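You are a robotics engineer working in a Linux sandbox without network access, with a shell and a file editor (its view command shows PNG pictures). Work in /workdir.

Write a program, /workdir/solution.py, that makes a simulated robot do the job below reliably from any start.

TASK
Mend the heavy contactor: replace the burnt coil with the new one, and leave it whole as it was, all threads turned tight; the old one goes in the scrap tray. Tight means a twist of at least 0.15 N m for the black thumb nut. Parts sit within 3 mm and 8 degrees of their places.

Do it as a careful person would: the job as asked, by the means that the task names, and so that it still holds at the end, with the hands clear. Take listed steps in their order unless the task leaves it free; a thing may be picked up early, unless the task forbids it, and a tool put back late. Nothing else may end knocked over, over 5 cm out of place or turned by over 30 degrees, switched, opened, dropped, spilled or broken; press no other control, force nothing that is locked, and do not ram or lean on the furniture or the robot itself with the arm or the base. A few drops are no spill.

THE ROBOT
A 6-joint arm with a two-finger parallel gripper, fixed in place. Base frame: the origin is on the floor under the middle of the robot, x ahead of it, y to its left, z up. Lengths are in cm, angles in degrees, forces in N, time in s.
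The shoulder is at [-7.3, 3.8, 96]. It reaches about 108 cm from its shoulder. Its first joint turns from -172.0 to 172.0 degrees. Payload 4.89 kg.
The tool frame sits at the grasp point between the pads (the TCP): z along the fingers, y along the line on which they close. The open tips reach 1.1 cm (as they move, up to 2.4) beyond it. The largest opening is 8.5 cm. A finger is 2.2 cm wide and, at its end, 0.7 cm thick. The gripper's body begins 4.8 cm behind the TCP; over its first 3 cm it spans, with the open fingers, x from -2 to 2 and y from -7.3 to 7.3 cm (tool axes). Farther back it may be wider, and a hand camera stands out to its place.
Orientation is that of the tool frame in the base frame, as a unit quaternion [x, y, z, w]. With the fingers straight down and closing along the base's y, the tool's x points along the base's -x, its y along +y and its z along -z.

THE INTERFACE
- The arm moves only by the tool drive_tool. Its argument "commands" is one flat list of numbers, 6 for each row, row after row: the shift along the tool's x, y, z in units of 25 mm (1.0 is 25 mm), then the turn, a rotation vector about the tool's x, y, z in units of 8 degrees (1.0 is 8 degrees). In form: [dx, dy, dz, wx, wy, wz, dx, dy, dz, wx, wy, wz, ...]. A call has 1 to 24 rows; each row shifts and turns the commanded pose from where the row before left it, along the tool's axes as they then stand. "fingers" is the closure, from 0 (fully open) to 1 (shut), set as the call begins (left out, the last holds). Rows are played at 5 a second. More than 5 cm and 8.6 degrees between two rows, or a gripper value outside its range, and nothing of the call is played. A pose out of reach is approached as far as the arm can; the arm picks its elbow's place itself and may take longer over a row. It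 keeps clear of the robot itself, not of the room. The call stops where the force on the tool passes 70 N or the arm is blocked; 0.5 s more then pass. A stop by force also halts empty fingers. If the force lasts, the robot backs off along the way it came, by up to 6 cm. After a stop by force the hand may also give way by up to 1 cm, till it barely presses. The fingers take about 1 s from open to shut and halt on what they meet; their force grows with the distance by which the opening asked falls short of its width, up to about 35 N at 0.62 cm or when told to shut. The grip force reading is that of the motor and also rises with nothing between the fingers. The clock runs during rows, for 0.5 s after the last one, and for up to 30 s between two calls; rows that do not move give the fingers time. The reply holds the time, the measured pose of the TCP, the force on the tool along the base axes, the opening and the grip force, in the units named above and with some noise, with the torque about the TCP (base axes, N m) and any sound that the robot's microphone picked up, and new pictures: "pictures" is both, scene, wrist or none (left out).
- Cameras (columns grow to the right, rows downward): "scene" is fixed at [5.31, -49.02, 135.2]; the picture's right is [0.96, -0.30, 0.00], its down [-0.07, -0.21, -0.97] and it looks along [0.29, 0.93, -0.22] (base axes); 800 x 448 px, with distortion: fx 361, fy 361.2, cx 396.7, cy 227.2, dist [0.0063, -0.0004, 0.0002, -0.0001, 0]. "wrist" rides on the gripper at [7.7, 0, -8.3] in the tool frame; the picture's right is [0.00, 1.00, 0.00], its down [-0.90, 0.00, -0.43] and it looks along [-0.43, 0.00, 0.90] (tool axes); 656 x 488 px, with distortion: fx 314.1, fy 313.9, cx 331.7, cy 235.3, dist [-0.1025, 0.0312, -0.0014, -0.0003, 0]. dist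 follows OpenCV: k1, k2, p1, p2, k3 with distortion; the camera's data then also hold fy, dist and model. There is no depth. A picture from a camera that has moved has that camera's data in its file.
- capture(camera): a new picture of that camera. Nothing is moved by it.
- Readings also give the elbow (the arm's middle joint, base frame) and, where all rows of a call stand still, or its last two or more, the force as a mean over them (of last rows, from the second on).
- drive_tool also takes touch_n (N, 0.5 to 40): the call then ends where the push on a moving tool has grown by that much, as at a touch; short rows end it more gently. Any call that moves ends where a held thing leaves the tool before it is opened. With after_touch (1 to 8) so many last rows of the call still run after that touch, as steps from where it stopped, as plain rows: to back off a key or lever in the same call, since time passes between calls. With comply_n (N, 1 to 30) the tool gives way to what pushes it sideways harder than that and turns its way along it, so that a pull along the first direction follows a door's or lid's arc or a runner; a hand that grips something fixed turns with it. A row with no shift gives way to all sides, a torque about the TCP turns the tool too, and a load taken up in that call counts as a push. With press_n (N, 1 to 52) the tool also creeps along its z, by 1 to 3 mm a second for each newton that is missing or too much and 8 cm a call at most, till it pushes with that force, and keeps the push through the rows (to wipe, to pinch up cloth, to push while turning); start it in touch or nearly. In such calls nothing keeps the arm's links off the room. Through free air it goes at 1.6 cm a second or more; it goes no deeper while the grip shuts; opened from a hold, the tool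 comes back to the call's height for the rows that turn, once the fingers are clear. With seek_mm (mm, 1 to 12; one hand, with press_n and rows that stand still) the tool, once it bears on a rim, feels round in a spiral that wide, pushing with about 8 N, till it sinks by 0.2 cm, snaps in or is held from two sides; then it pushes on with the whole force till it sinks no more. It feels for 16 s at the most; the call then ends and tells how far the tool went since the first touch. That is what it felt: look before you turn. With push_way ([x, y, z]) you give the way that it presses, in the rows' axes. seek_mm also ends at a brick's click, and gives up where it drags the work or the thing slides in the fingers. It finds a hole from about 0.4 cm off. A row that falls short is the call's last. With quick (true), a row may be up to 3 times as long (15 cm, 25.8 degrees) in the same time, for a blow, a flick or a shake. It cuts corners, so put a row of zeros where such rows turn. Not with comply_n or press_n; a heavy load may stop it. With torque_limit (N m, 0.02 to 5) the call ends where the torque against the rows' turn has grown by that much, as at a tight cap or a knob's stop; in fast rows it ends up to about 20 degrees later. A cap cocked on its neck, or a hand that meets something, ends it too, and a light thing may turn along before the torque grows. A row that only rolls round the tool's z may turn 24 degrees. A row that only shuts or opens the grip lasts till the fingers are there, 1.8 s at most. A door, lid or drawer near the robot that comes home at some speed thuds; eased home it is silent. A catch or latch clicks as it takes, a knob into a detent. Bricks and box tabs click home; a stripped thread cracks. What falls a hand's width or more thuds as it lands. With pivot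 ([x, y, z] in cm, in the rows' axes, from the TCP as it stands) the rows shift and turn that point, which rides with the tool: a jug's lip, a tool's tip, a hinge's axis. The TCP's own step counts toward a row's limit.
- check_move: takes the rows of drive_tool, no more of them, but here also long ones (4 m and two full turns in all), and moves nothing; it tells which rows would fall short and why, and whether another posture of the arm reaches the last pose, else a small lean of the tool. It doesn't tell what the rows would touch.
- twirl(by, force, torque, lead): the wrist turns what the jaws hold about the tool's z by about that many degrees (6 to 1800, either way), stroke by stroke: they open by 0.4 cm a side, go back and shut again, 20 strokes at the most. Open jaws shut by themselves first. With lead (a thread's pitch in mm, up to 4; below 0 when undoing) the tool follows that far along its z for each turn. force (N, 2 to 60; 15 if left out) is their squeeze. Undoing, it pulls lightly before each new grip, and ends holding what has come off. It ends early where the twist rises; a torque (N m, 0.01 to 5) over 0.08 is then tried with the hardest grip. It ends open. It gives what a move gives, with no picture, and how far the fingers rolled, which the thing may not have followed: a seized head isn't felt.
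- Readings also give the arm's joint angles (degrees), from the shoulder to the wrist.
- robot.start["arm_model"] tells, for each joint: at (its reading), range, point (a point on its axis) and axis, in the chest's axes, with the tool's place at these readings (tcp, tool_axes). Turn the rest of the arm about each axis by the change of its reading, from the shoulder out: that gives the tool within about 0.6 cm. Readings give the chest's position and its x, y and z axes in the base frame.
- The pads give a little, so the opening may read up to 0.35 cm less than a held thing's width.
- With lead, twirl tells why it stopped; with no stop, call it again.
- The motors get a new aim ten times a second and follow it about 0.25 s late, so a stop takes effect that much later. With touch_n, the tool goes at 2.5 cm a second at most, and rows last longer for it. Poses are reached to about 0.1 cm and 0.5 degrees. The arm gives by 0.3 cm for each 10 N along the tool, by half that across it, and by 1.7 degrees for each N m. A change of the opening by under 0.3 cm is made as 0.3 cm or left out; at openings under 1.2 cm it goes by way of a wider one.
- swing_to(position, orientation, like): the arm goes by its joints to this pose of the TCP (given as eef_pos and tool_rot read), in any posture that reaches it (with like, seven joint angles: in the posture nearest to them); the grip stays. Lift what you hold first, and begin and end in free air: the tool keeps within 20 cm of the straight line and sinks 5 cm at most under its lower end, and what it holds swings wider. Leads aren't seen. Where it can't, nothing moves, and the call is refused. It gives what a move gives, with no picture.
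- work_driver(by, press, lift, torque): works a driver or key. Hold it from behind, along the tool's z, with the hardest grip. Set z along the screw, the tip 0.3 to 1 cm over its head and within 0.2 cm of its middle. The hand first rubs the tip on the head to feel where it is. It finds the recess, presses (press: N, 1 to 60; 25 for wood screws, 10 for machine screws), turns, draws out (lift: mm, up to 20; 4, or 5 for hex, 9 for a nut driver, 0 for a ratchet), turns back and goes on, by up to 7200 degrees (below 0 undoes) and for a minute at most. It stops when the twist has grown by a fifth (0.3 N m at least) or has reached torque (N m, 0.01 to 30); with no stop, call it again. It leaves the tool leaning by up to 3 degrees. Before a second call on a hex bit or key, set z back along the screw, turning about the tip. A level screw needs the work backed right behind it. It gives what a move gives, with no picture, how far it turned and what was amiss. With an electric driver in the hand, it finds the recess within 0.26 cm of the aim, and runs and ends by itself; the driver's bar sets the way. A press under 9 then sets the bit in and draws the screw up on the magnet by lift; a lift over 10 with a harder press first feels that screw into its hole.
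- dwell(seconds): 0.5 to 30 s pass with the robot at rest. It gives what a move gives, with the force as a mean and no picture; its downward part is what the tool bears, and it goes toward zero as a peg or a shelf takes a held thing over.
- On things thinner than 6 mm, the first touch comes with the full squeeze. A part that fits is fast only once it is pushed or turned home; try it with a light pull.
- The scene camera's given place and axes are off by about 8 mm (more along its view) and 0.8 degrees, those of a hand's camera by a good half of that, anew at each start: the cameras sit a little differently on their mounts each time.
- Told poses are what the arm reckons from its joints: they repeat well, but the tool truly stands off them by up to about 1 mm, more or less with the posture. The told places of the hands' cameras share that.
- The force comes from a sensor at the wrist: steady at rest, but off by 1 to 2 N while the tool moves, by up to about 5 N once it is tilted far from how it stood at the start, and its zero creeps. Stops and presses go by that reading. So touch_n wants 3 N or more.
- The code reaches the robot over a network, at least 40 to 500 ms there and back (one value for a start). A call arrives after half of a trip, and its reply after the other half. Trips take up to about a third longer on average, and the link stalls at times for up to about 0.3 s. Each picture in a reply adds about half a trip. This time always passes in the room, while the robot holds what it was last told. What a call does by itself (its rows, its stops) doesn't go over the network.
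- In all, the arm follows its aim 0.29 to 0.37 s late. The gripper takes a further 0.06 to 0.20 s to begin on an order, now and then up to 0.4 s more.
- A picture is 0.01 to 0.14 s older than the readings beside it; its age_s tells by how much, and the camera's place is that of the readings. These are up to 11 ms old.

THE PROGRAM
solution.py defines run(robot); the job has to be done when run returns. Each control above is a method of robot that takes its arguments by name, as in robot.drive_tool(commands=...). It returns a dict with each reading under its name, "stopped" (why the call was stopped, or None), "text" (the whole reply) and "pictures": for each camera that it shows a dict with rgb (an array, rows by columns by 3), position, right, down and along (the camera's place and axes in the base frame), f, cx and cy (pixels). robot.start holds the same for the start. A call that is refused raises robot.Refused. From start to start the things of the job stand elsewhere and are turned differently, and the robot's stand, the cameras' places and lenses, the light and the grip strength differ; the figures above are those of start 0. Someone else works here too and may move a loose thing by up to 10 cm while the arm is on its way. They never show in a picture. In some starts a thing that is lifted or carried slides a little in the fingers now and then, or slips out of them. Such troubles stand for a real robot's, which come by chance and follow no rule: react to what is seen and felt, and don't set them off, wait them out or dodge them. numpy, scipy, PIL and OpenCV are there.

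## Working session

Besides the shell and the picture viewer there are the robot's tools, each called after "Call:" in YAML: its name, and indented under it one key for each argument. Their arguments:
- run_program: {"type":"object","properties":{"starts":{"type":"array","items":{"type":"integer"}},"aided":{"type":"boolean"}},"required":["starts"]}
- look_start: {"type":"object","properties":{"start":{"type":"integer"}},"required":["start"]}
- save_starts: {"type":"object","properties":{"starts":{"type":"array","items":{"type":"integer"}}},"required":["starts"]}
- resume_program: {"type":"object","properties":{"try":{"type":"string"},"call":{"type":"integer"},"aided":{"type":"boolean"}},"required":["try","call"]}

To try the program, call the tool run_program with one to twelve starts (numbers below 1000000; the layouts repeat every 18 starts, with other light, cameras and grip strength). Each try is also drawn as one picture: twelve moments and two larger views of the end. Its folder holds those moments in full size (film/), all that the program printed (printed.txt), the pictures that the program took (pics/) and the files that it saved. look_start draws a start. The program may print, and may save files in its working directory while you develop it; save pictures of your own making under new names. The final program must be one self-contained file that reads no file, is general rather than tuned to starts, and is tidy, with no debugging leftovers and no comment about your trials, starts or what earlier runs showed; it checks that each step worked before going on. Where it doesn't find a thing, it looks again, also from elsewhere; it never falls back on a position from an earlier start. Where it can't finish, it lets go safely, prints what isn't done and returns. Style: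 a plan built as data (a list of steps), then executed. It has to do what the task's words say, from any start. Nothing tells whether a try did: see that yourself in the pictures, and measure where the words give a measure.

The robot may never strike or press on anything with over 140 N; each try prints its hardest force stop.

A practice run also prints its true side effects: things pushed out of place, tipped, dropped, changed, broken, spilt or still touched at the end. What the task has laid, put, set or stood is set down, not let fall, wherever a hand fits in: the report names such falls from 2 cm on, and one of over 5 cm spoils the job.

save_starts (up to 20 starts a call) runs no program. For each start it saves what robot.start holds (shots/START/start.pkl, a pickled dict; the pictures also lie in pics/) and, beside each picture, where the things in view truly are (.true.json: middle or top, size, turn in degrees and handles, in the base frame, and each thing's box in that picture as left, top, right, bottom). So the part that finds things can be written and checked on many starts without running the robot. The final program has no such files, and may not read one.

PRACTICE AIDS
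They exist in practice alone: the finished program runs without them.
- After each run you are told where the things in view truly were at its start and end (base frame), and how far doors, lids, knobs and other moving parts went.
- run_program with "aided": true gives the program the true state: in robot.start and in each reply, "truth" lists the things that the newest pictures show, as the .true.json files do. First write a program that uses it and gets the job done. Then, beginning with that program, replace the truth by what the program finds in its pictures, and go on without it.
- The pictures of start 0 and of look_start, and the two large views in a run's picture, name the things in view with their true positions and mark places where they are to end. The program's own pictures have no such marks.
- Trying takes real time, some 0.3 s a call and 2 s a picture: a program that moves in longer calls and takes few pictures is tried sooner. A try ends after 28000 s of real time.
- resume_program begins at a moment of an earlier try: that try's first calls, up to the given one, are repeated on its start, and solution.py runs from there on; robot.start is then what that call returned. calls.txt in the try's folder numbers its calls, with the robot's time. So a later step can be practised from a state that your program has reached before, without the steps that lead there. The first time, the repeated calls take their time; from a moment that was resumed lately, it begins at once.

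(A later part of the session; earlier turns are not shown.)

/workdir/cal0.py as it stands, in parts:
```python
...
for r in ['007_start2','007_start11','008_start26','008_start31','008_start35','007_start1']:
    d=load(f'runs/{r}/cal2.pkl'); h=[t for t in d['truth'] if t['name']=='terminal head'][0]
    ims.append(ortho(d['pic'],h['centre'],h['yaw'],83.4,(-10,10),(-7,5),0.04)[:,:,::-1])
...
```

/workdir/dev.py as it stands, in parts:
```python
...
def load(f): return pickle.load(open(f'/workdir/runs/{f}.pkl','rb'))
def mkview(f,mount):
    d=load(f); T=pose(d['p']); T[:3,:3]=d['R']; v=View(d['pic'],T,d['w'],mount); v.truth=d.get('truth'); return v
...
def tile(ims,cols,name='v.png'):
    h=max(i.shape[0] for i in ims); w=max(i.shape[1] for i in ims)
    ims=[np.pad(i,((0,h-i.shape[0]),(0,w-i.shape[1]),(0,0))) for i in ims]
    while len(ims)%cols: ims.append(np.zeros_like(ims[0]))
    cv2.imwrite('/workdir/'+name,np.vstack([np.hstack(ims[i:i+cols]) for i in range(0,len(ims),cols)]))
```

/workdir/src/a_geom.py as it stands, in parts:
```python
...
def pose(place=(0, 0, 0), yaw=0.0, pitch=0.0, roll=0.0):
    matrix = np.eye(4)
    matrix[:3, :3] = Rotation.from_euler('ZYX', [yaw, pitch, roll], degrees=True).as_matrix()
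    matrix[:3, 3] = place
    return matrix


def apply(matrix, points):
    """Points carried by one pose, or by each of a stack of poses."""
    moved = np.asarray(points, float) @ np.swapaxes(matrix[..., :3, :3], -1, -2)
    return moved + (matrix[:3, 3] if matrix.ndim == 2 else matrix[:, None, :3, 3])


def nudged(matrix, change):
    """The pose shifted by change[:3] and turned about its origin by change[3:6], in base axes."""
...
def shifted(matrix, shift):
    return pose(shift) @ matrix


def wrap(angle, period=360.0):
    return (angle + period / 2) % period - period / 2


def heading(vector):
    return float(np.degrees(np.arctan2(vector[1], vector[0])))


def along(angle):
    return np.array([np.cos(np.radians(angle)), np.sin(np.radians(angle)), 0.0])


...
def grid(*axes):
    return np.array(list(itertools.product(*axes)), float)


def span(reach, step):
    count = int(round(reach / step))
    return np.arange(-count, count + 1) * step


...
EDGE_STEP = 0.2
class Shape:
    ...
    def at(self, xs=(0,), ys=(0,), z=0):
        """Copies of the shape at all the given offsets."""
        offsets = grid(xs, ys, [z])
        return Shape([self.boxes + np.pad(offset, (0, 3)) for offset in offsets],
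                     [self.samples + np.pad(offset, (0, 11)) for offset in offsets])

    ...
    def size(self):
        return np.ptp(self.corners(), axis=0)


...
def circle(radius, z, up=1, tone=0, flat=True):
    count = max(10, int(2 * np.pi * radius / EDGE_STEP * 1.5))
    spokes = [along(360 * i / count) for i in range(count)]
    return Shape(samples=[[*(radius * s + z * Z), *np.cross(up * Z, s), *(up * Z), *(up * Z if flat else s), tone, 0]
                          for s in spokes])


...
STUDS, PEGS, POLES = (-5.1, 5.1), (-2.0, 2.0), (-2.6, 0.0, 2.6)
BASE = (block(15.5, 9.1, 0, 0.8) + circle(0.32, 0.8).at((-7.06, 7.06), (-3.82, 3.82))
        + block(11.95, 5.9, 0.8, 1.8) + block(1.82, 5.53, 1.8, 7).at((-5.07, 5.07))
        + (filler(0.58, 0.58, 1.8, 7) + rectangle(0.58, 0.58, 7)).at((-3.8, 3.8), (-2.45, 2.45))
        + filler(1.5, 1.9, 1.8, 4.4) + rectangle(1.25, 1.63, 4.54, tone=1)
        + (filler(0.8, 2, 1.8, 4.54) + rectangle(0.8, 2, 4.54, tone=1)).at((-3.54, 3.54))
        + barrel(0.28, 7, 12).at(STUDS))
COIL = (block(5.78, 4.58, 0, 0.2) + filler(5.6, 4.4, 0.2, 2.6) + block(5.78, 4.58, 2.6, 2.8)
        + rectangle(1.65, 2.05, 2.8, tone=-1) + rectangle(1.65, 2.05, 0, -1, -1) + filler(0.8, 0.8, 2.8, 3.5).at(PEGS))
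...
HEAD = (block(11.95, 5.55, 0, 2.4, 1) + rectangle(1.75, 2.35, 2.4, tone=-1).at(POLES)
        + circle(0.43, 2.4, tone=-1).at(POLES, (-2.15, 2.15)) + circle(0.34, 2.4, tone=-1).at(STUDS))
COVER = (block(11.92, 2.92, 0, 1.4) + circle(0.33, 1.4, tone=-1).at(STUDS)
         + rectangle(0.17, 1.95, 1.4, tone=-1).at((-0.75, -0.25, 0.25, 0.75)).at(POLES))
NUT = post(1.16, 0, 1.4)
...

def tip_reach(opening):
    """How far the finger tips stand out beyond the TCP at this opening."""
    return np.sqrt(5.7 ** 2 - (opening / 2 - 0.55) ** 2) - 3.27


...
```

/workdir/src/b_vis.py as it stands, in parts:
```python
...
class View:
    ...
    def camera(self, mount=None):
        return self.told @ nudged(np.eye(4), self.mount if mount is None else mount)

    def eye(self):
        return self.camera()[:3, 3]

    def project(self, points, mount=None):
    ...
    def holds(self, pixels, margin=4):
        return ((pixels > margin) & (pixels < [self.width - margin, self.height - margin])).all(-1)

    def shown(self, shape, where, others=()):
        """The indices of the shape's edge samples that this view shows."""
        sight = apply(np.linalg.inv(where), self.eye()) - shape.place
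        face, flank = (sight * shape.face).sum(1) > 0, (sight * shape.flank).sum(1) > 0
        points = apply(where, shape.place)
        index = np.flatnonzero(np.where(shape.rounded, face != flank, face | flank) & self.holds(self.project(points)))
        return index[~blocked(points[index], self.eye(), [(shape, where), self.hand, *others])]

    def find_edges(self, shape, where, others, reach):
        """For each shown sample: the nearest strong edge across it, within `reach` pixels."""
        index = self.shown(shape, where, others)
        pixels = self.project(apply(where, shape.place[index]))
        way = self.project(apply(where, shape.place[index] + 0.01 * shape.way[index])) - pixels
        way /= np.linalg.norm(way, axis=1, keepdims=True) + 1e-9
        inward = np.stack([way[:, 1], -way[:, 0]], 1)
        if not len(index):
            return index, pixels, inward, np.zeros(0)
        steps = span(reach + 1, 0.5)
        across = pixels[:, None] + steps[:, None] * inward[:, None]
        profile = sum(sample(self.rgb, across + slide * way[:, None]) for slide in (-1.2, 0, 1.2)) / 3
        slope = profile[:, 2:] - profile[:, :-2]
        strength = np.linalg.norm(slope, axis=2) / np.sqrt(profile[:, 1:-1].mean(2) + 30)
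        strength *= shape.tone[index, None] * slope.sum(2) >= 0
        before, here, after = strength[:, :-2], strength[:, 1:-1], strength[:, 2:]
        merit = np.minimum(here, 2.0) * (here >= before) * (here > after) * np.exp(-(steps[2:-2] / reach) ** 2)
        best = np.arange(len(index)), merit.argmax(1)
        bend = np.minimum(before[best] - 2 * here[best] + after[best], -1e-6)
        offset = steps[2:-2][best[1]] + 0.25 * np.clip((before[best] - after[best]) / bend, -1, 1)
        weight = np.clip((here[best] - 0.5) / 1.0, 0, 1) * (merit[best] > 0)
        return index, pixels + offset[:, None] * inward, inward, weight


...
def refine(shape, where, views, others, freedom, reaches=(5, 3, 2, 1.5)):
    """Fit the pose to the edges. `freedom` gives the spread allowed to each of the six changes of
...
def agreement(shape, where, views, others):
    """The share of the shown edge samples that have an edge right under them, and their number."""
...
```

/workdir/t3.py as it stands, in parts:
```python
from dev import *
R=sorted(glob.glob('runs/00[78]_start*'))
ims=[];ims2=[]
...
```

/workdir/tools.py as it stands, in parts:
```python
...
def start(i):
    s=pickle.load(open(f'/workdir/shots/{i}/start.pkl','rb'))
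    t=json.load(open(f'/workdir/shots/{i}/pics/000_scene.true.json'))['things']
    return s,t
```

View /workdir/v.png

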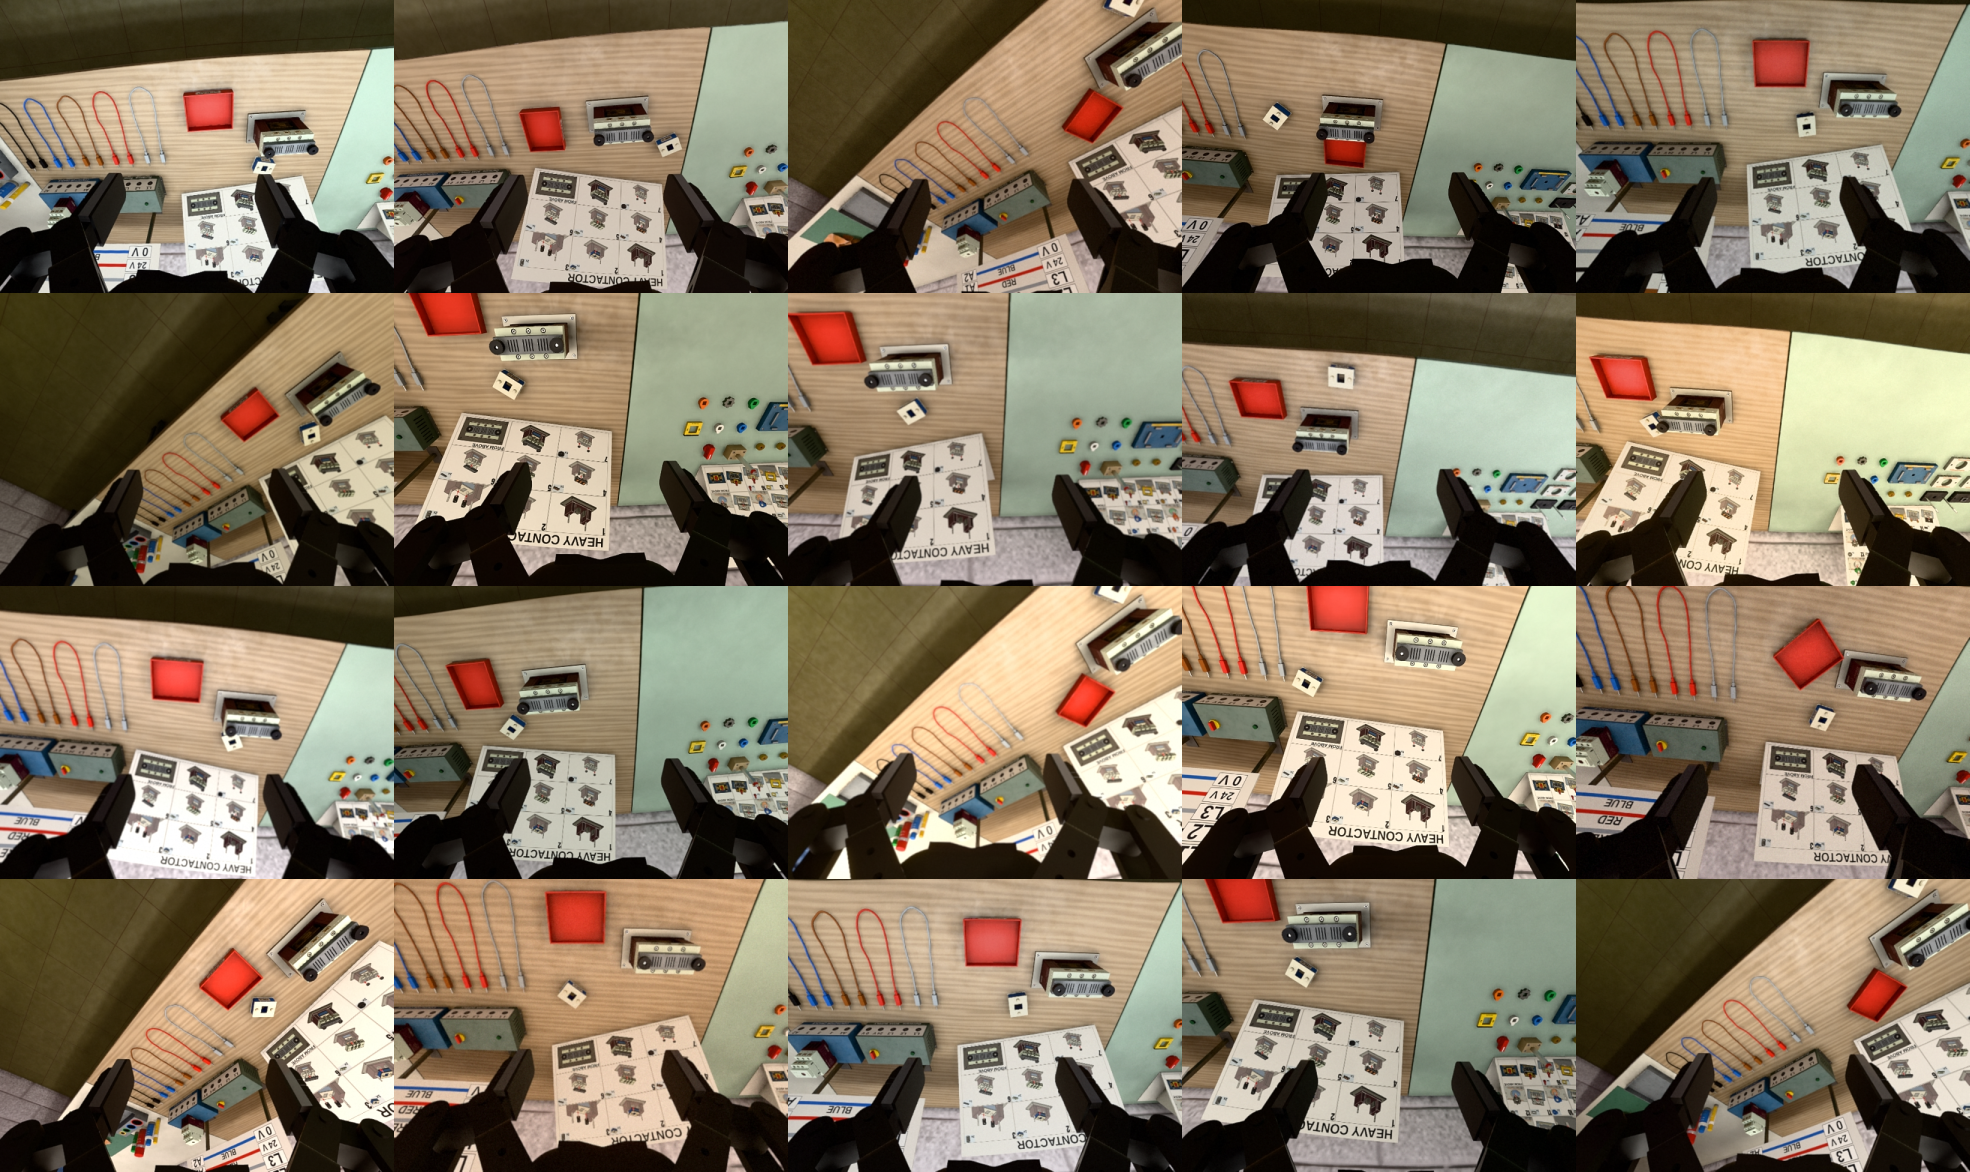

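```bash
cd /workdir && python3 - <<'EOF'
s=open('src/b_vis.py').read()
s=s.replace('''    def find_edges(self''','''    def edge_distances(self, known=()):
        """For each of eight directions, each pixel's distance to an edge that runs that way.
        Edges that lie on the known things are left out."""
        scale = 100 / np.sqrt(self.rgb.mean(2, keepdims=True) + 30)
        gx, gy = (cv2.Sobel(self.rgb, cv2.CV_32F, *order, scale=0.125) * scale for order in ((1, 0), (0, 1)))
        angle = np.arctan2(2 * (gx * gy).sum(2), (gx * gx - gy * gy).sum(2)) / 2
        strength = np.sqrt((gx * gx + gy * gy).sum(2))
        edges = cv2.Canny(np.int16(strength * np.cos(angle)), np.int16(strength * np.sin(angle)), 70, 110, L2gradient=True)
        for shape, where in known:
            index = self.shown(shape, where, [thing for thing in known if thing[1] is not where])
            ends = [self.project(apply(where, shape.place[index] + s * EDGE_STEP * shape.way[index])) for s in (-1, 1)]
            cv2.polylines(edges, np.int32(np.round(np.stack(ends, 1))), False, 0, 3)
        distances = [cv2.distanceTransform(np.uint8((edges == 0) | (np.abs(wrap(np.degrees(angle) - 22.5 * i, 180)) > 22)),
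                                           cv2.DIST_L2, 3) for i in range(8)]
        return np.array(distances)

    def match(self, shape, poses, distances, slack):
        """How well the shape's edges match the picture's at each of the poses, to within `slack` cm."""
        index = np.unique(np.random.default_rng(0).integers(len(shape.place), size=260))
        scores = []
        for stack in np.array_split(poses, len(poses) // 1000 + 1):
            sight = np.einsum('pi,pij->pj', self.eye() - stack[:, :3, 3], stack[:, :3, :3])
            face, flank = (sight @ n.T > (n * shape.place[index]).sum(1) for n in (shape.face[index], shape.flank[index]))
            pixels = self.project(apply(stack, shape.place[index]))
            way = self.project(apply(stack, shape.place[index] + 0.01 * shape.way[index])) - pixels
            counts = np.where(shape.rounded[index], face != flank, face | flank) & self.holds(pixels)
            column, row = np.moveaxis(np.int32(pixels + 0.5) * counts[..., None], -1, 0)
            normal = np.int32(np.round(np.arctan2(way[..., 0], -way[..., 1]) * 8 / np.pi))
            reach = slack * self.lens['f'] / np.linalg.norm(sight, axis=1, keepdims=True)
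            near, across = (np.exp(-(distances[(normal + k) % 8, row, column] / reach) ** 2) for k in (0, 4))
            scores.append(((near - 0.4 * across) * counts).sum(1) / (counts.sum(1) + 10))
        return np.concatenate(scores)

    def ray(self, pixels):
        lens = self.lens
        matrix = np.array([[lens['f'], 0, lens['cx']], [0, lens['fy'], lens['cy']], [0, 0, 1]], float)
        flat = cv2.undistortPoints(np.reshape(pixels, (-1, 1, 2)).astype(float), matrix, np.array(lens['dist'], float))
        return np.pad(flat[:, 0], ((0, 0), (0, 1)), constant_values=1) @ self.camera()[:3, :3].T

    def dark_spots(self, count):
        """Pixels in the middle of the most marked dark round spots of about a thumb nut's size."""
        grey = np.log(self.rgb.max(2) + 30)
        inner, outer = cv2.GaussianBlur(grey, (0, 0), 4), cv2.GaussianBlur(grey, (0, 0), 2)
        ring = np.sort([np.roll(outer, np.int32(np.round(17 * along(a)[:2])), (0, 1)) for a in range(0, 360, 30)], axis=0)
        depth = cv2.GaussianBlur(ring[2:7].mean(0) - inner, (0, 0), 2.5)
        rows, columns = np.nonzero(depth >= cv2.dilate(depth, np.ones((15, 15))))
        best = np.argsort(-depth[rows, columns])[:count]
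        return np.stack([columns[best], rows[best]], 1)

    def find_edges(self''')
s+='''def best_matches(shape, poses, views, known, slack, count):
    """The best of the poses that differ from each other, each improved by a short random search."""
    maps = [view.edge_distances(known) for view in views]

    def score(stack, slack):
        return sum(view.match(shape, stack, distances, slack) for view, distances in zip(views, maps))

    scores, chosen = score(poses, slack), []
    for _ in range(count):
        best = poses[scores.argmax()]
        chosen.append(best)
        scores[(np.linalg.norm(poses[:, :3, 3] - best[:3, 3], axis=1) < 1.5) & (np.abs(poses[:, :3, :3] - best[:3, :3]).max((1, 2)) < 0.3)] = -9
    return chosen


def find_contactor(view):
    """The pose of the whole contactor in a picture from afar, or None. Its two nuts give the guesses."""
    rays = view.ray(view.dark_spots(24))
    rays /= -rays[:, 2:]
    guesses = []
    for a, b in itertools.combinations(rays, 2):
        depth = (STUDS[1] - STUDS[0]) / np.linalg.norm(a - b)
        if 22 < depth < 48:
            guesses.append(pose(view.eye() + depth * (a + b) / 2 - 11.5 * Z, heading(a - b)))
    if not guesses:
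        return None, 0, 0
    changes = grid(span(0.4, 0.4), span(0.4, 0.4), span(1.0, 1.0), [0], [0], span(3, 3))
    poses = np.concatenate([nudged(guess, changes) for guess in guesses])
    fits = [refine(WHOLE, guess, [view], [], [1, 1, 1, 0, 0, 4]) for guess in best_matches(WHOLE, poses, [view], [], 0.4, 3)]
    marks = [agreement(WHOLE, fit, [view], [])[0] for fit in fits]
    return fits[np.argmax(marks)], max(marks), marks


'''
open('src/b_vis.py','w').write(s)
s=open('src/a_geom.py').read()
s=s.replace('''

def tip_reach''','''WHOLE = BASE + COIL.at(z=1.8) + HEAD.at(z=7) + COVER.at(z=9.4) + NUT.at(STUDS, z=10.8)


def tip_reach''')
open('src/a_geom.py','w').write(s)
EOF
cat > t4.py <<'EOF'
from dev import *
R=sorted(glob.glob('runs/00[78]_start*'))
ims=[]
for r in R:
    v=mkview(r[5:]+'/survey',np.zeros(6)); t=time.time()
    T,m,ms=find_contactor(v)
    tr=[x for x in load(r[5:]+'/cal0')['truth'] if x['name']=='terminal head'][0]
    print(r,round(time.time()-t,1),(T[:3,3]-[*tr['centre'][:2],74]).round(1),round(wrap(heading(T[:,0])-tr['yaw'],180),1),np.round(ms,2))
    if len(ims)<6:
        e=(v.edge_distances().min(0)==0); im=np.asarray(v.lens['rgb'])[:,:,::-1].copy(); im[e]=(255,0,0)
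        for q in v.dark_spots(24): cv2.circle(im,tuple(int(x) for x in q),6,(0,255,255),1)
        ims.append(im)
tile(ims,3)
EOF
python3 t4.py
```

```text
runs/007_start1 0.5 [-0.4 -0.4 -0.2] -0.5 [0.84 0.63 0.39]
runs/007_start10 0.4 [-0.   0.   0.3] 0.1 [0.83 0.26 0.26]
runs/007_start11 0.4 [53.3 17.1 -5.5] 73.5 [0.26 0.19 0.23]
runs/007_start14 0.4 [-0.3  0.8 -0.9] 0.4 [0.83 0.83 0.29]
runs/007_start2 0.5 [ 0.3  0.2 -0.5] -0.2 [0.8  0.8  0.26]
runs/007_start3 0.4 [ 0.2  0.4 -0.5] 0.3 [0.75 0.29 0.22]
runs/007_start7 0.5 [57.   5.6 -5.8] -60.0 [0.34 0.3  0.35]
runs/007_start9 0.5 [ 0.4 -0.1  0.2] 0.4 [0.83 0.73 0.24]
runs/008_start18 0.5 [ 0.7  0.4 -0.6] 0.6 [0.78 0.78 0.28]
runs/008_start23 0.5 [ 0.6 -0.1  0.3] 0.5 [0.85 0.65 0.4 ]
runs/008_start24 0.5 [0.1 0.6 0.1] -0.0 [0.73 0.73 0.33]
runs/008_start26 0.5 [-0.3  0.2 -0.1] -0.0 [0.83 0.83 0.32]
runs/008_start29 0.5 [ 0.2  0.1 -1.4] -0.9 [0.52 0.22 0.25]
runs/008_start30 0.5 [-2.6  1.8 -4.7] -19.5 [0.19 0.22 0.35]
runs/008_start31 0.5 [-0.6 -0.2  1. ] -0.2 [0.87 0.33 0.26]
runs/008_start33 0.4 [-0.1  0.1  0.3] -0.3 [0.83 0.38 0.25]
runs/008_start35 0.5 [ 0.3  0.5 -0.6] -0.4 [0.85 0.85 0.26]
runs/008_start38 0.5 [0.1 0.1 0.1] -0.2 [0.82 0.82 0.31]
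runs/008_start43 0.5 [14.3 -0.3 12.1] 66.6 [0.27 0.27 0.25]
runs/008_start47 0.5 [-0.3  0.4  0.1] -0.4 [0.81 0.58 0.28]
```

View /workdir/v.png

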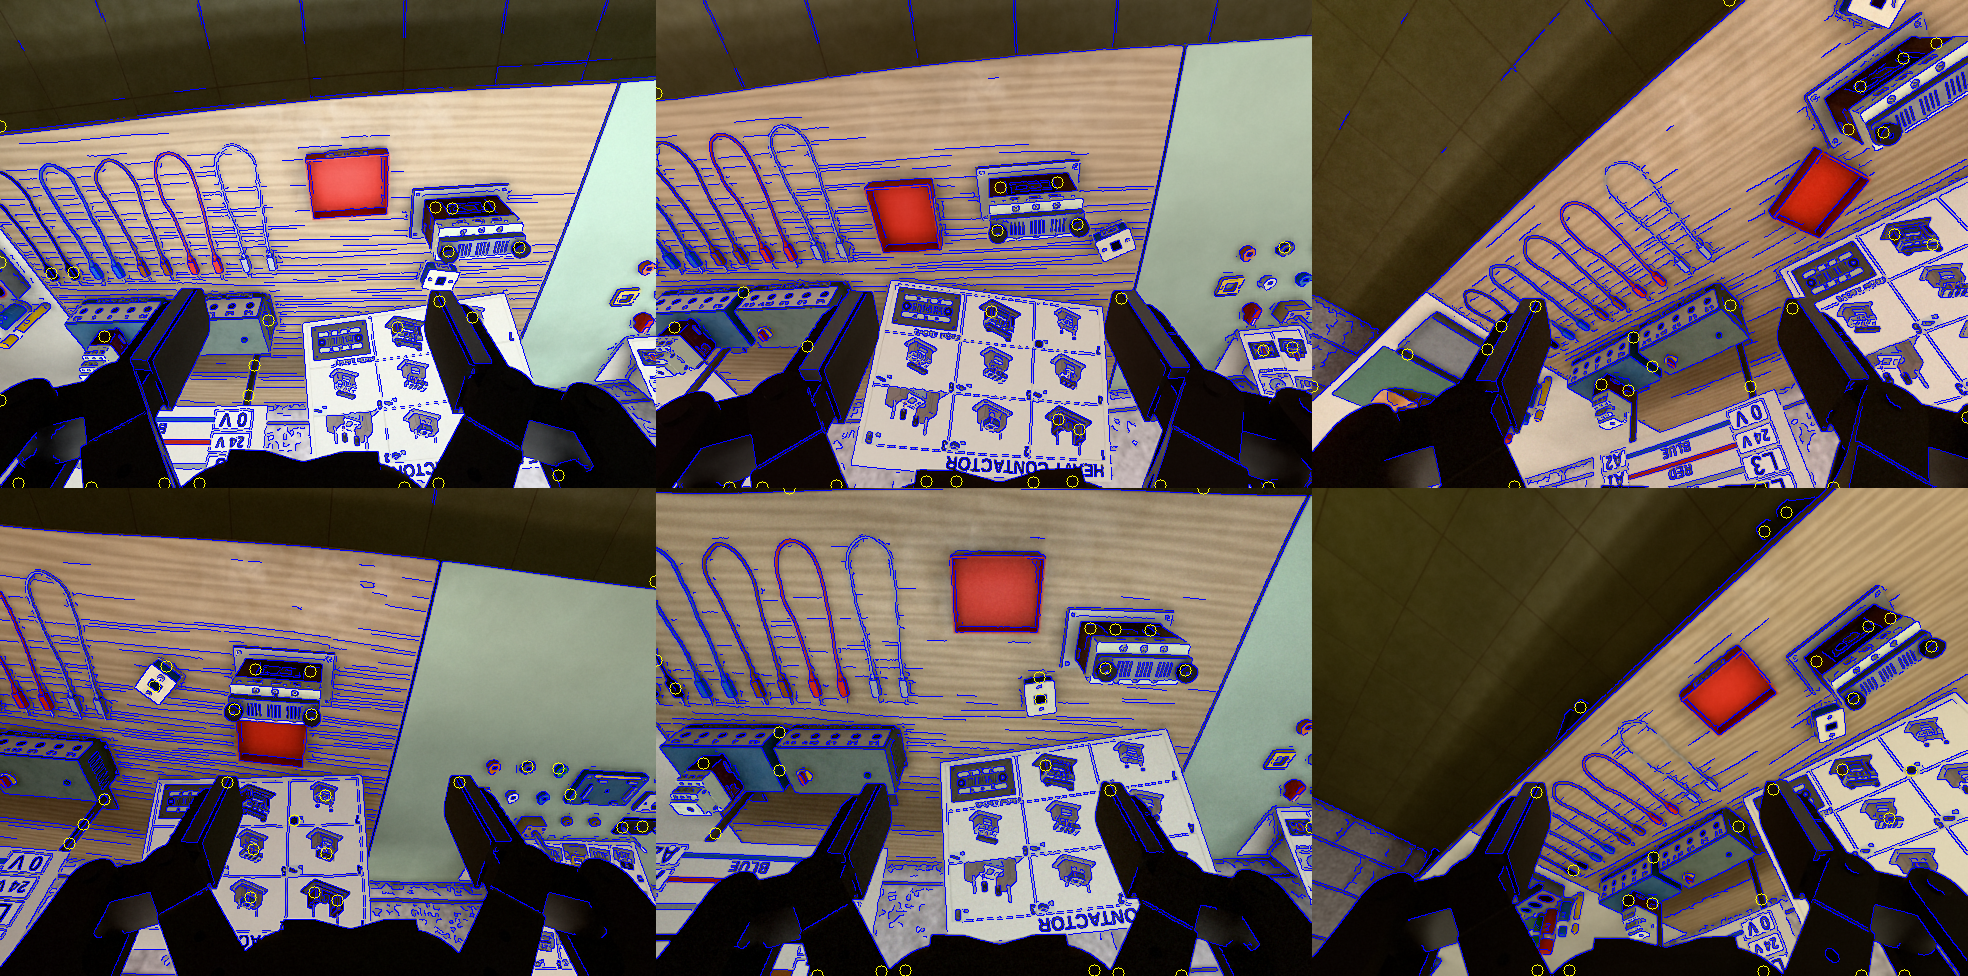

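```bash
cd /workdir && python3 - <<'EOF'
s=open('src/b_vis.py').read()
s=s.replace('''        grey = np.log(self.rgb.max(2) + 30)
        inner, outer = cv2.GaussianBlur(grey, (0, 0), 4), cv2.GaussianBlur(grey, (0, 0), 2)
        ring = np.sort([np.roll(outer, np.int32(np.round(17 * along(a)[:2])), (0, 1)) for a in range(0, 360, 30)], axis=0)
        depth = cv2.GaussianBlur(ring[2:7].mean(0) - inner, (0, 0), 2.5)
        rows, columns = np.nonzero(depth >= cv2.dilate(depth, np.ones((15, 15))))
''','''        grey = np.log(self.rgb.max(2) + 30)
        filled = cv2.morphologyEx(grey, cv2.MORPH_CLOSE, cv2.getStructuringElement(cv2.MORPH_ELLIPSE, (9, 9)))
        depth = cv2.GaussianBlur(grey, (0, 0), 13) - cv2.GaussianBlur(cv2.medianBlur(grey, 5), (0, 0), 5.5)
        rows, columns = np.nonzero(depth >= cv2.dilate(depth, np.ones((13, 13))))
''').replace('''        filled = cv2.morphologyEx(grey, cv2.MORPH_CLOSE, cv2.getStructuringElement(cv2.MORPH_ELLIPSE, (9, 9)))
''','')
s=s.replace("dark_spots(24)","dark_spots(70)").replace("70, 110, L2","110, 170, L2")
s=s.replace("changes = grid(span(0.4, 0.4), span(0.4, 0.4), span(1.0, 1.0), [0], [0], span(3, 3))","changes = grid(span(0.4, 0.4), span(0.4, 0.4), span(1.0, 1.0), [0], [0], [0])").replace("[], 0.4, 3)]","[], 0.4, 5)]")
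open('src/b_vis.py','w').write(s)
EOF
cat > t4.py <<'EOF'
from dev import *
R=sorted(glob.glob('runs/00[78]_start*'))
ims=[]
for r in R:
    v=mkview(r[5:]+'/survey',np.zeros(6)); t=time.time()
    T,m,ms=find_contactor(v)
    tr=[x for x in load(r[5:]+'/cal0')['truth'] if x['name']=='terminal head'][0]
    G=pose([*tr['centre'][:2],74],tr['yaw']); q=v.project(apply(G,[[-5.1,0,11.5],[5.1,0,11.5]])); sp=v.dark_spots(200)
    rk=[(int(np.linalg.norm(sp-a,axis=1).argmin()),int(np.linalg.norm(sp-a,axis=1).min())) for a in q]
    print(r,round(time.time()-t,1),(T[:3,3]-G[:3,3]).round(1),round(wrap(heading(T[:,0])-tr['yaw'],180),1),np.round(ms,2),rk)
EOF
python3 t4.py
```

```text
runs/007_start1 0.8 [-0.4 -0.4 -0.2] -0.5 [0.84 0.34 0.3  0.34 0.38] [(1, 5), (8, 5)]
runs/007_start10 0.7 [-0.   0.   0.3] 0.1 [0.83 0.83 0.37 0.29 0.32] [(3, 0), (2, 1)]
runs/007_start11 0.7 [-1.7  2.  -2.3] 9.3 [0.27 0.36 0.32 0.28 0.24] [(68, 9), (1, 9)]
runs/007_start14 0.7 [-0.3  0.8 -0.9] 0.4 [0.83 0.83 0.37 0.27 0.31] [(3, 5), (1, 8)]
runs/007_start2 0.7 [ 0.3  0.2 -0.5] -0.2 [0.8  0.79 0.29 0.28 0.34] [(0, 2), (6, 0)]
runs/007_start3 0.7 [ 0.2  0.4 -0.5] 0.3 [0.75 0.27 0.26 0.21 0.21] [(0, 3), (1, 1)]
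runs/007_start7 0.8 [-0.1 -0.2 -0.3] 0.2 [0.9  0.31 0.34 0.28 0.4 ] [(38, 3), (3, 6)]
runs/007_start9 0.8 [ 0.4 -0.2  0.1] 0.4 [0.82 0.29 0.24 0.28 0.25] [(17, 3), (4, 3)]
runs/008_start18 0.7 [ 0.7  0.4 -0.6] 0.6 [0.78 0.3  0.3  0.3  0.27] [(1, 1), (0, 1)]
runs/008_start23 0.8 [ 0.6 -0.1  0.3] 0.5 [0.85 0.83 0.33 0.31 0.31] [(4, 3), (5, 3)]
runs/008_start24 0.7 [0.1 0.6 0.1] -0.1 [0.73 0.73 0.28 0.28 0.26] [(1, 4), (3, 3)]
runs/008_start26 0.7 [-0.3  0.2 -0.1] -0.0 [0.83 0.83 0.32 0.27 0.32] [(5, 4), (4, 4)]
runs/008_start29 0.8 [ 0.3 -0.4 -0.5] -0.2 [0.74 0.53 0.17 0.14 0.15] [(1, 16), (3, 8)]
runs/008_start30 0.7 [-0.5  0.5 -0.6] 0.6 [0.91 0.91 0.28 0.37 0.34] [(0, 4), (14, 4)]
runs/008_start31 0.8 [-0.6 -0.2  1. ] -0.2 [0.87 0.32 0.32 0.33 0.33] [(1, 7), (2, 6)]
runs/008_start33 0.8 [-0.1  0.1  0.3] -0.3 [0.83 0.55 0.26 0.24 0.34] [(4, 3), (5, 1)]
runs/008_start35 0.7 [ 0.3  0.5 -0.6] -0.3 [0.85 0.31 0.3  0.27 0.26] [(0, 0), (8, 3)]
runs/008_start38 0.7 [0.1 0.1 0.1] -0.2 [0.82 0.82 0.34 0.31 0.3 ] [(0, 1), (12, 1)]
runs/008_start43 0.8 [0.1 0.6 0.3] -0.1 [0.84 0.42 0.42 0.28 0.29] [(22, 8), (1, 10)]
runs/008_start47 0.7 [-0.8  1.4 -1.4] 0.3 [0.56 0.49 0.27 0.25 0.25] [(1, 7), (4, 2)]
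```

```bash
cd /workdir && python3 - <<'EOF'
s=open('src/b_vis.py').read()
s=s.replace("grid(span(0.4, 0.4), span(0.4, 0.4), span(1.0, 1.0), [0], [0], [0])","grid(span(0.5, 0.5), span(0.5, 0.5), span(1.0, 1.0), [0], [0], span(3, 3))")
s+='''def calibrate(rough, views):
    """The contactor's pose and the camera's mount, from views of it from all sides."""
    changes = grid(span(2, 0.25), span(2, 0.25), span(1.5, 0.75), [0], [0], [0])
    fits = [refine(WHOLE, best_matches(WHOLE, nudged(rough, changes), [view], [], 0.25, 1)[0], [view], [], [1, 1, 1, 0, 0, 2])
            for view in views]
    system = np.vstack([np.hstack([np.eye(3), -view.told[:3, :3]]) for view in views] + [0.05 * np.eye(6)[3:]])
    solved = np.linalg.lstsq(system, np.concatenate([fit[:3, 3] for fit in fits] + [np.zeros(3)]), rcond=None)[0]
    views[0].mount[:3] += solved[3:]
    where = shifted(fits[0], solved[:3] - fits[0][:3, 3])
    return refine(WHOLE, where, views, [], [1, 1, 0.1, 0, 0, 2] + [0.5] * 6, (6, 4, 3, 2, 1.5))


'''
open('src/b_vis.py','w').write(s)
EOF
cat > t5.py <<'EOF'
from dev import *
import os
R=sorted(glob.glob('runs/00[78]_start*'))
out={}
rng=np.random.default_rng(1)
for r in R:
    m=np.zeros(6); t=time.time()
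    V=[mkview(r[5:]+f'/cal{k}',m) for k in range(5) if os.path.exists(r+f'/cal{k}.pkl')]
    tr=[x for x in V[0].truth if x['name']=='terminal head'][0]
    G=pose([*tr['centre'][:2],74],tr['yaw'])
    T=calibrate(nudged(G,rng.uniform(-1,1,6)*[.7,.7,.8,0,0,.8]),V)
    dz=74-T[2,3]; T=shifted(T,[0,0,dz]); m[:3]+=V[0].told[:3,:3].T@[0,0,dz]
    T=refine(WHOLE,T,V,[],[1,1,0,0,0,2]+[.5]*6,(2,1.5))
    per=[(refine(WHOLE,T,[v],[],[1,1,1,0,0,2],(2,1.5))[:3,3]-T[:3,3]) for v in V]
    print(r[9:],len(V),round(time.time()-t,1),'err',(T[:2,3]-G[:2,3]).round(2),round(wrap(heading(T[:,0])-tr['yaw'],180),2),'m',m.round(2),'dz',round(dz,2),'agr',round(agreement(WHOLE,T,V,[])[0],2),'per',np.abs(per).max(0).round(3))
    out[r[5:]]=(T,m.copy())
pickle.dump(out,open('cals.pkl','wb'))
EOF
python3 t5.py
```

```text
start1 4 1.5 err [0.13 0.18] -1.41 m [ 0.79  0.13 -0.2  -0.04 -0.48  0.84] dz -7.58 agr 0.89 per [0.011 0.007 0.044]
start10 5 1.9 err [ 0.11 -0.08] 0.25 m [-0.3   0.23  0.51  0.36  0.62 -0.08] dz -0.37 agr 0.89 per [0.013 0.018 0.071]
start11 5 1.8 err [ 0.12 -0.01] 0.01 m [-0.73 -0.08  0.56  0.01 -0.22 -0.06] dz -0.35 agr 0.85 per [0.008 0.028 0.079]
start14 5 1.8 err [0.11 0.11] -0.06 m [-0.36 -0.1  -0.97 -0.57 -0.49  0.19] dz -5.88 agr 0.88 per [0.016 0.012 0.052]
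start2 4 1.4 err [-0.1   0.09] -0.2 m [-0.21 -0.3  -0.8  -0.37  0.04  0.22] dz 0.71 agr 0.85 per [0.014 0.005 0.141]
start3 5 1.9 err [-0.06  0.01] 0.11 m [-0.45 -0.08 -0.52  0.18  0.05  0.27] dz -13.52 agr 0.84 per [0.028 0.032 0.083]
start7 5 1.9 err [0.07 0.08] 0.67 m [-0.4   0.39 -0.27 -0.04  0.95 -0.05] dz 1.57 agr 0.89 per [0.018 0.007 0.047]
start9 5 1.9 err [-0.11  0.1 ] 0.04 m [ 0.04 -0.37 -0.04  0.13  0.1   0.41] dz -7.41 agr 0.83 per [0.03  0.016 0.133]
start18 5 1.8 err [-0.02  0.16] 0.09 m [ 0.48 -0.13 -0.68  0.09 -0.04  0.26] dz 0.61 agr 0.85 per [0.02  0.016 0.141]
start23 5 1.9 err [-0.01  0.1 ] 1.13 m [-0.11  0.06  0.09  0.38  1.07 -0.53] dz 9.4 agr 0.87 per [0.03  0.029 0.125]
start24 4 1.5 err [-0.23 -0.05] -0.64 m [ 0.21 -0.78 -0.38 -0.12 -0.59  0.61] dz 0.06 agr 0.82 per [0.017 0.021 0.114]
start26 5 1.9 err [-0.07 -0.15] -0.55 m [-0.18  0.1   0.01 -0.46  0.08  0.41] dz 6.63 agr 0.87 per [0.015 0.019 0.08 ]
start29 5 1.9 err [0.08 0.11] 0.43 m [ 0.44  0.44 -0.43 -0.08  0.18 -0.45] dz -4.0 agr 0.8 per [0.016 0.044 0.114]
start30 4 1.5 err [0.02 0.14] -0.92 m [-0.27  0.18 -0.63 -0.15 -0.94  1.07] dz 0.58 agr 0.89 per [0.009 0.015 0.05 ]
start31 4 1.6 err [-0.03  0.01] -1.06 m [-0.12  0.19  1.12  0.45 -0.49  0.8 ] dz -3.15 agr 0.88 per [0.015 0.027 0.08 ]
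start33 5 1.9 err [0.03 0.09] -0.56 m [-0.03 -0.32  0.19 -0.37  0.09  0.57] dz -0.32 agr 0.88 per [0.022 0.008 0.076]
start35 4 1.5 err [0.09 0.05] -0.53 m [-0.27  0.31 -0.38  0.19 -0.14  0.12] dz 0.43 agr 0.86 per [0.017 0.008 0.086]
start38 4 1.7 err [-0.03  0.1 ] 0.9 m [-0.38 -0.15  0.02  0.06  0.77 -0.76] dz 12.17 agr 0.88 per [0.016 0.006 0.102]
start43 5 2.0 err [-0.02 -0.02] -0.9 m [ 0.01 -0.27  0.27  0.16 -0.95  0.32] dz -1.84 agr 0.87 per [0.017 0.013 0.076]
start47 5 2.0 err [ 0.08 -0.05] -0.37 m [-0.24  0.14 -0.    0.26 -0.32 -0.07] dz 10.16 agr 0.87 per [0.012 0.032 0.045]
```

```bash
cd /workdir
python3 -c "
import pickle
for i in (0,5,11):
    s=pickle.load(open(f'shots/{i}/start.pkl','rb'))
    print(s['arm_model'] if i==0 else s['arm_model']['joints'][0] if 'joints' in s['arm_model'] else '', s['chest position'], s['chest axes'], s['joint angles'], s['eef_pos'], s['tool_rot'])
print(s.keys())
"; grep -n -i "twirl" runs/006_start16/calls.txt | head; tail -c 1800 runs/006_start16/printed.txt
```

```text
{'at': [74.0, 8.43, 0.0, 94.42, 102.86, 89.99, 74.02], 'range': [[-170.0, 170.0], [-95.0, 112.0], [0.0, 0.0], [2.0, 164.0], [-66.0, 273.0], [-170.0, 170.0], [-175.0, 175.0]], 'point': [[6.0, 0.0, 0.0], [-7.27, 3.8, 0.0], [-7.27, 3.8, 0.0], [7.04, 6.18, 42.04], [17.58, 42.92, 33.32], [5.37, 46.42, 33.32], [8.12, 56.03, 23.32]], 'axis': [[0.0, 0.0, 1.0], [-0.9613, 0.2756, 0.0], [0.0, 0.0, 0.0], [-0.9613, 0.2756, 0.0], [0.9613, -0.2756, 0.0], [-0.2756, -0.9613, -0.0001], [-0.0002, 0.0002, -1.0]], 'slides': [False, False, False, False, False, False, False], 'tcp': [8.12, 56.04, 9.12], 'tool_axes': [[-1.0, 0.0003, 0.0002], [0.0003, 1.0, 0.0002], [-0.0002, 0.0002, -1.0]]} [0.0, -0.01, 96.0] [[1.0, 0.0, 0.0], [0.0, 1.0, 0.0], [0.0, 0.0, 1.0]] [74.0, 8.4, 0.0, 94.4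, 102.9, 90.0, 74.0] [8.11, 56.04, 105.13] [0.0, 1.0, 0.0, 0.0]
 [0.02, 0.02, 96.0] [[1.0, 0.0, 0.0], [0.0, 1.0, 0.0], [0.0, 0.0, 1.0]] [-20.0, -4.9, 0.0, 98.1, 93.2, 90.0, -20.0] [53.37, -2.95, 111.94] [0.0, 1.0, 0.0, 0.0]
 [0.01, -0.01, 96.01] [[1.0, -0.0004, 0.0], [0.0004, 1.0, 0.0], [0.0, 0.0, 1.0]] [90.8, 10.7, 0.0, 79.3, 90.0, 90.0, 90.8] [-8.18, 56.9, 113.56] [0.001, 1.0, 0.001, 0.0]
dict_keys(['stopped', 'text', 'time', 'eef_pos', 'tool_rot', 'wrist_force', 'torque', 'gripper_width', 'grip_force', 'joint angles', 'elbow', 'chest position', 'chest axes', 'pictures', 'arm_model'])
4:4 73.9 s twirl
5:5 149.4 s twirl
6:6 181.1 s twirl
23:23 270.2 s twirl
24:24 333.1 s twirl
25:25 378.4 s twirl
282:282 813.7 s twirl
284:284 877.0 s twirl
286:286 912.3 s twirl
302:302 996.3 s twirl
y as much as was asked; the commanded pose now lies on the row's line, as far along as the tool got [('stopped in row 8', "the force on the tool changed by as much as was asked; the commanded pose now lies on the row's line, as far along as the tool got")]
   short by 0.5371826799728154
   truth [('black thumb nut', [63.6, 12.8, 86.1], 133.0, 0), ('black thumb nut', [70.8, 5.6, 85.5], 140.0, 0)]
twirl t 996.3 p [63.51, 12.74, 87.76] F [0.6, -0.5, 1.0] T [0.07, 0.08, -0.01] w 3.55 g 0.1  [('fingers rolled', 1010.0), ('strokes', 7)]
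   truth [('black thumb nut', [63.6, 12.8, 85.8], -158.0, 0), ('black thumb nut', [70.8, 5.6, 85.5], 140.0, 0)]
twirl t 1058.4 p [63.55, 12.74, 87.58] F [0.5, -0.3, 1.4] T [0.03, 0.06, -0.02] w 3.55 g 0.0  [('fingers rolled', 900.0), ('strokes', 6)]
   truth [('black thumb nut', [63.6, 12.8, 85.6], 21.0, 0), ('black thumb nut', [70.8, 5.6, 85.5], 140.0, 0)]
twirl t 1093.5 p [63.52, 12.77, 87.65] F [0.5, -0.6, 1.1] T [0.07, 0.06, -0.01] w 3.65 g 0.1 the twist at the wrist rose to the torque asked for [('fingers rolled', 235.0), ('strokes', 4)]
   truth [('black thumb nut', [63.6, 12.8, 85.5], 141.0, 0), ('black thumb nut', [70.8, 5.6, 85.5], 140.0, 0)]
time: 1093.5
eef_pos: [63.52, 12.77, 87.65]
tool_rot: [-0.057, 0.998, -0.004, -0.002]
wrist_force: [0.5, -0.6, 1.1]
mean force: [0.45, -0.61, 1.14]
torque: [0.07, 0.06, -0.01]
gripper_width: 3.65
grip_force: 0.1
joint angles: [-0.4, 22.3, 0.0, 104.5, 126.5, 90.4, -6.9]
elbow: [22.09, 0.61, 135.29]
chest position: [-0.0, -0.0, 96.0]
chest axes: [[1.0, 0.0, 0.0], [0.0, 1.0, 0.0], [0.0, 0.0, 1.0]]
fingers rolled: 235.0
strokes: 4
stopped: the twist at the wrist rose to the torque asked for
   truth [('black thumb nut', [63.6, 12.8, 85.5], 141.0, 0), ('black thumb nut', [70.8, 5.6, 85.5], 140.0, 0)]
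```

```bash
cd /workdir && cat > t6.py <<'EOF'
from dev import *
np.set_printoptions(precision=3,suppress=True,linewidth=160)
F=sorted(glob.glob('runs/005_start16/pre_*.pkl'))+sorted(glob.glob('runs/005_start16/empty_*.pkl'))
for suf in 'ab':
  rows=[]
  for f in F:
    if f[-5]!=suf: continue
    v=mkview(f[5:-4],np.zeros(6)); M=np.linalg.inv(v.tool)@v.told
    rows.append(np.r_[v.tool[:3,3],v.told[:3,3],M[:3,3],Rotation.from_matrix(v.tool[:3,:3]).as_euler('ZYX',degrees=True),Rotation.from_matrix(v.told[:3,:3]).as_euler('ZYX',degrees=True)])
  rows=np.array(rows); rows[:,11]%=360; print(rows)
print(load('005_start16/pre_head_a')['pic'].keys(), load('005_start16/pre_head_a')['pic']['position'],load('005_start16/pre_head_a')['pic']['right'])
EOF
python3 t6.py; grep -n "pre_" runs/005_start16/solution.py | head
```

```text
[[ 66.5     9.96   93.87   60.96   15.47  102.24    7.801  -0.042  -8.382 135.078   0.088 180.212  45.217   0.121 154.382]
 [ 66.53    9.94   93.98   61.02   15.43  102.35    7.787  -0.04   -8.362 134.972  -0.062 180.15   45.049   0.157 154.609]
 [ 66.44    9.84   93.98   60.9    15.3   102.37    7.785  -0.031  -8.384 135.078  -0.044 179.894  45.323  -0.088 154.587]
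 [ 66.51    9.93   93.96   61.02   15.39  102.35    7.78   -0.022  -8.355 134.972  -0.256 179.982  44.998  -0.011 154.734]
 [ 66.46    9.88   93.93   60.91   15.36  102.31    7.799  -0.053  -8.38  134.972   0.    180.     45.138  -0.006 154.529]
 [ 66.43    9.93   94.     60.9    15.43  102.39    7.793  -0.041  -8.396 134.972   0.044 180.106  45.102   0.039 154.523]
 [ 66.48    9.87   94.07   60.93   15.37  102.45    7.807  -0.055  -8.386 134.972   0.044 180.106  45.13    0.078 154.543]]
[[  70.8     12.76    91.97    67.57     9.73   102.47     7.77     0.108   -8.335 -135.13   -20.13   180.164  135.07     0.242  174.564]
 [  70.72    12.74    92.01    67.51     9.66   102.49     7.748    0.088   -8.342 -135.236  -19.886  179.904  134.894   -0.113  174.405]
 [  70.69    12.7     91.95    67.51     9.68   102.47     7.752    0.087   -8.355 -135.122  -20.234  180.118  135.098    0.115  174.639]
 [  70.73    12.81    91.99    67.51     9.7    102.5      7.769    0.094   -8.374 -134.976  -19.784  179.903  135.031   -0.098  174.311]
 [  70.75    12.73    92.01    67.55     9.62   102.48     7.75     0.078   -8.335 -134.839  -19.838  179.987  135.362   -0.001  174.448]
 [  70.67    12.8     91.94    67.47     9.74   102.45     7.752    0.103   -8.364 -134.85   -19.986  180.052  135.22     0.113  174.481]
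 [  70.73    12.75    92.04    67.52     9.69   102.53     7.731    0.119   -8.362 -135.216  -19.843  179.793  134.858   -0.134  174.386]]
dict_keys(['position', 'right', 'down', 'along', 'f', 'cx', 'cy', 'fy', 'dist', 'model', 'age_s', 'rgb']) [ 61.02  15.39 102.35] [0.707 0.707 0.   ]
66:        if name not in('nutA','nutB'): views('pre_'+name)
```

```bash
cd /workdir && cat > t6.py <<'EOF'
from dev import *
np.set_printoptions(precision=3,suppress=True,linewidth=160)
cals=pickle.load(open('cals.pkl','rb'))
for r in list(cals)[:12]:
    V=[mkview(f[5:-4],np.zeros(6)) for f in sorted(glob.glob(f'runs/{r}/cal*.pkl'))]
    A=np.vstack([np.hstack([v.tool[:2,:2],np.eye(2)]) for v in V]); b=np.concatenate([(v.told[:3,3]-v.tool[:3,3]+8.3*v.tool[:3,2])[:2] for v in V])
    x=np.linalg.lstsq(A,b,rcond=None)[0]
    tr=[t for t in V[0].truth if t['name']=='terminal head'][0]
    W_=[mkview(f[5:-4],np.zeros(6)) for f in sorted(glob.glob(f'runs/{r}/see*.pkl'))[:1]+[f'runs/{r}/survey.pkl']]
    print(r,'m',x[:2],'e',x[2:],'res',np.abs(A@x-b).max().round(3),'est-truth',cals[r][0][:2,3]-tr['centre'][:2],'others',[(v.told[:3,3]-v.tool[:3,3]+8.3*v.tool[:3,2])[:2]-v.tool[:2,:2]@x[:2] for v in W_])
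print(pickle.load(open('shots/0/start.pkl','rb'))['text'][:900])
EOF
python3 t6.py
```

```text
007_start1 m [ 7.688 -0.007] e [0.096 0.032] res 0.015 est-truth [0.125 0.178] others [array([0.117, 0.045]), array([0.102, 0.025])]
007_start10 m [ 7.696 -0.016] e [ 0.088 -0.012] res 0.018 est-truth [ 0.106 -0.081] others [array([ 0.071, -0.011]), array([ 0.095, -0.027])]
007_start11 m [ 7.691 -0.01 ] e [ 0.089 -0.035] res 0.024 est-truth [ 0.12  -0.007] others [array([ 0.071, -0.045]), array([ 0.078, -0.003])]
007_start14 m [7.68  0.003] e [0.086 0.089] res 0.033 est-truth [0.106 0.114] others [array([0.061, 0.079]), array([0.085, 0.101])]
007_start2 m [7.687 0.015] e [-0.088  0.034] res 0.012 est-truth [-0.101  0.092] others [array([-0.106,  0.002]), array([-0.094,  0.023])]
007_start3 m [7.671 0.017] e [-0.108 -0.009] res 0.026 est-truth [-0.06   0.006] others [array([-0.115, -0.011]), array([-0.121, -0.074])]
007_start7 m [7.701 0.006] e [0.084 0.055] res 0.031 est-truth [0.073 0.079] others [array([0.126, 0.054]), array([0.129, 0.044])]
007_start9 m [ 7.675 -0.001] e [-0.069  0.049] res 0.022 est-truth [-0.106  0.095] others [array([-0.088,  0.06 ]), array([-0.021,  0.04 ])]
008_start18 m [ 7.687 -0.005] e [0.029 0.063] res 0.023 est-truth [-0.015  0.164] others [array([0.045, 0.106]), array([0.023, 0.101])]
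008_start23 m [7.69  0.004] e [-0.072  0.002] res 0.025 est-truth [-0.009  0.105] others [array([-0.064,  0.024]), array([-0.079,  0.002])]
008_start24 m [ 7.692 -0.002] e [-0.103 -0.013] res 0.02 est-truth [-0.232 -0.053] others [array([-0.087, -0.02 ]), array([-0.077, -0.   ])]
008_start26 m [ 7.676 -0.014] e [-0.036 -0.097] res 0.015 est-truth [-0.069 -0.148] others [array([-0.037, -0.1  ]), array([-0.023, -0.063])]
time: 0.0
eef_pos: [8.11, 56.04, 105.13]
tool_rot: [0.0, 1.0, 0.0, 0.0]
wrist_force: [0.0, -0.1, 0.1]
torque: [0.01, 0.0, 0.01]
gripper_width: 8.52
grip_force: 0.0
joint angles: [74.0, 8.4, 0.0, 94.4, 102.9, 90.0, 74.0]
elbow: [7.0, 6.2, 137.99]
chest position: [0.0, -0.01, 96.0]
chest axes: [[1.0, 0.0, 0.0], [0.0, 1.0, 0.0], [0.0, 0.0, 1.0]]
```

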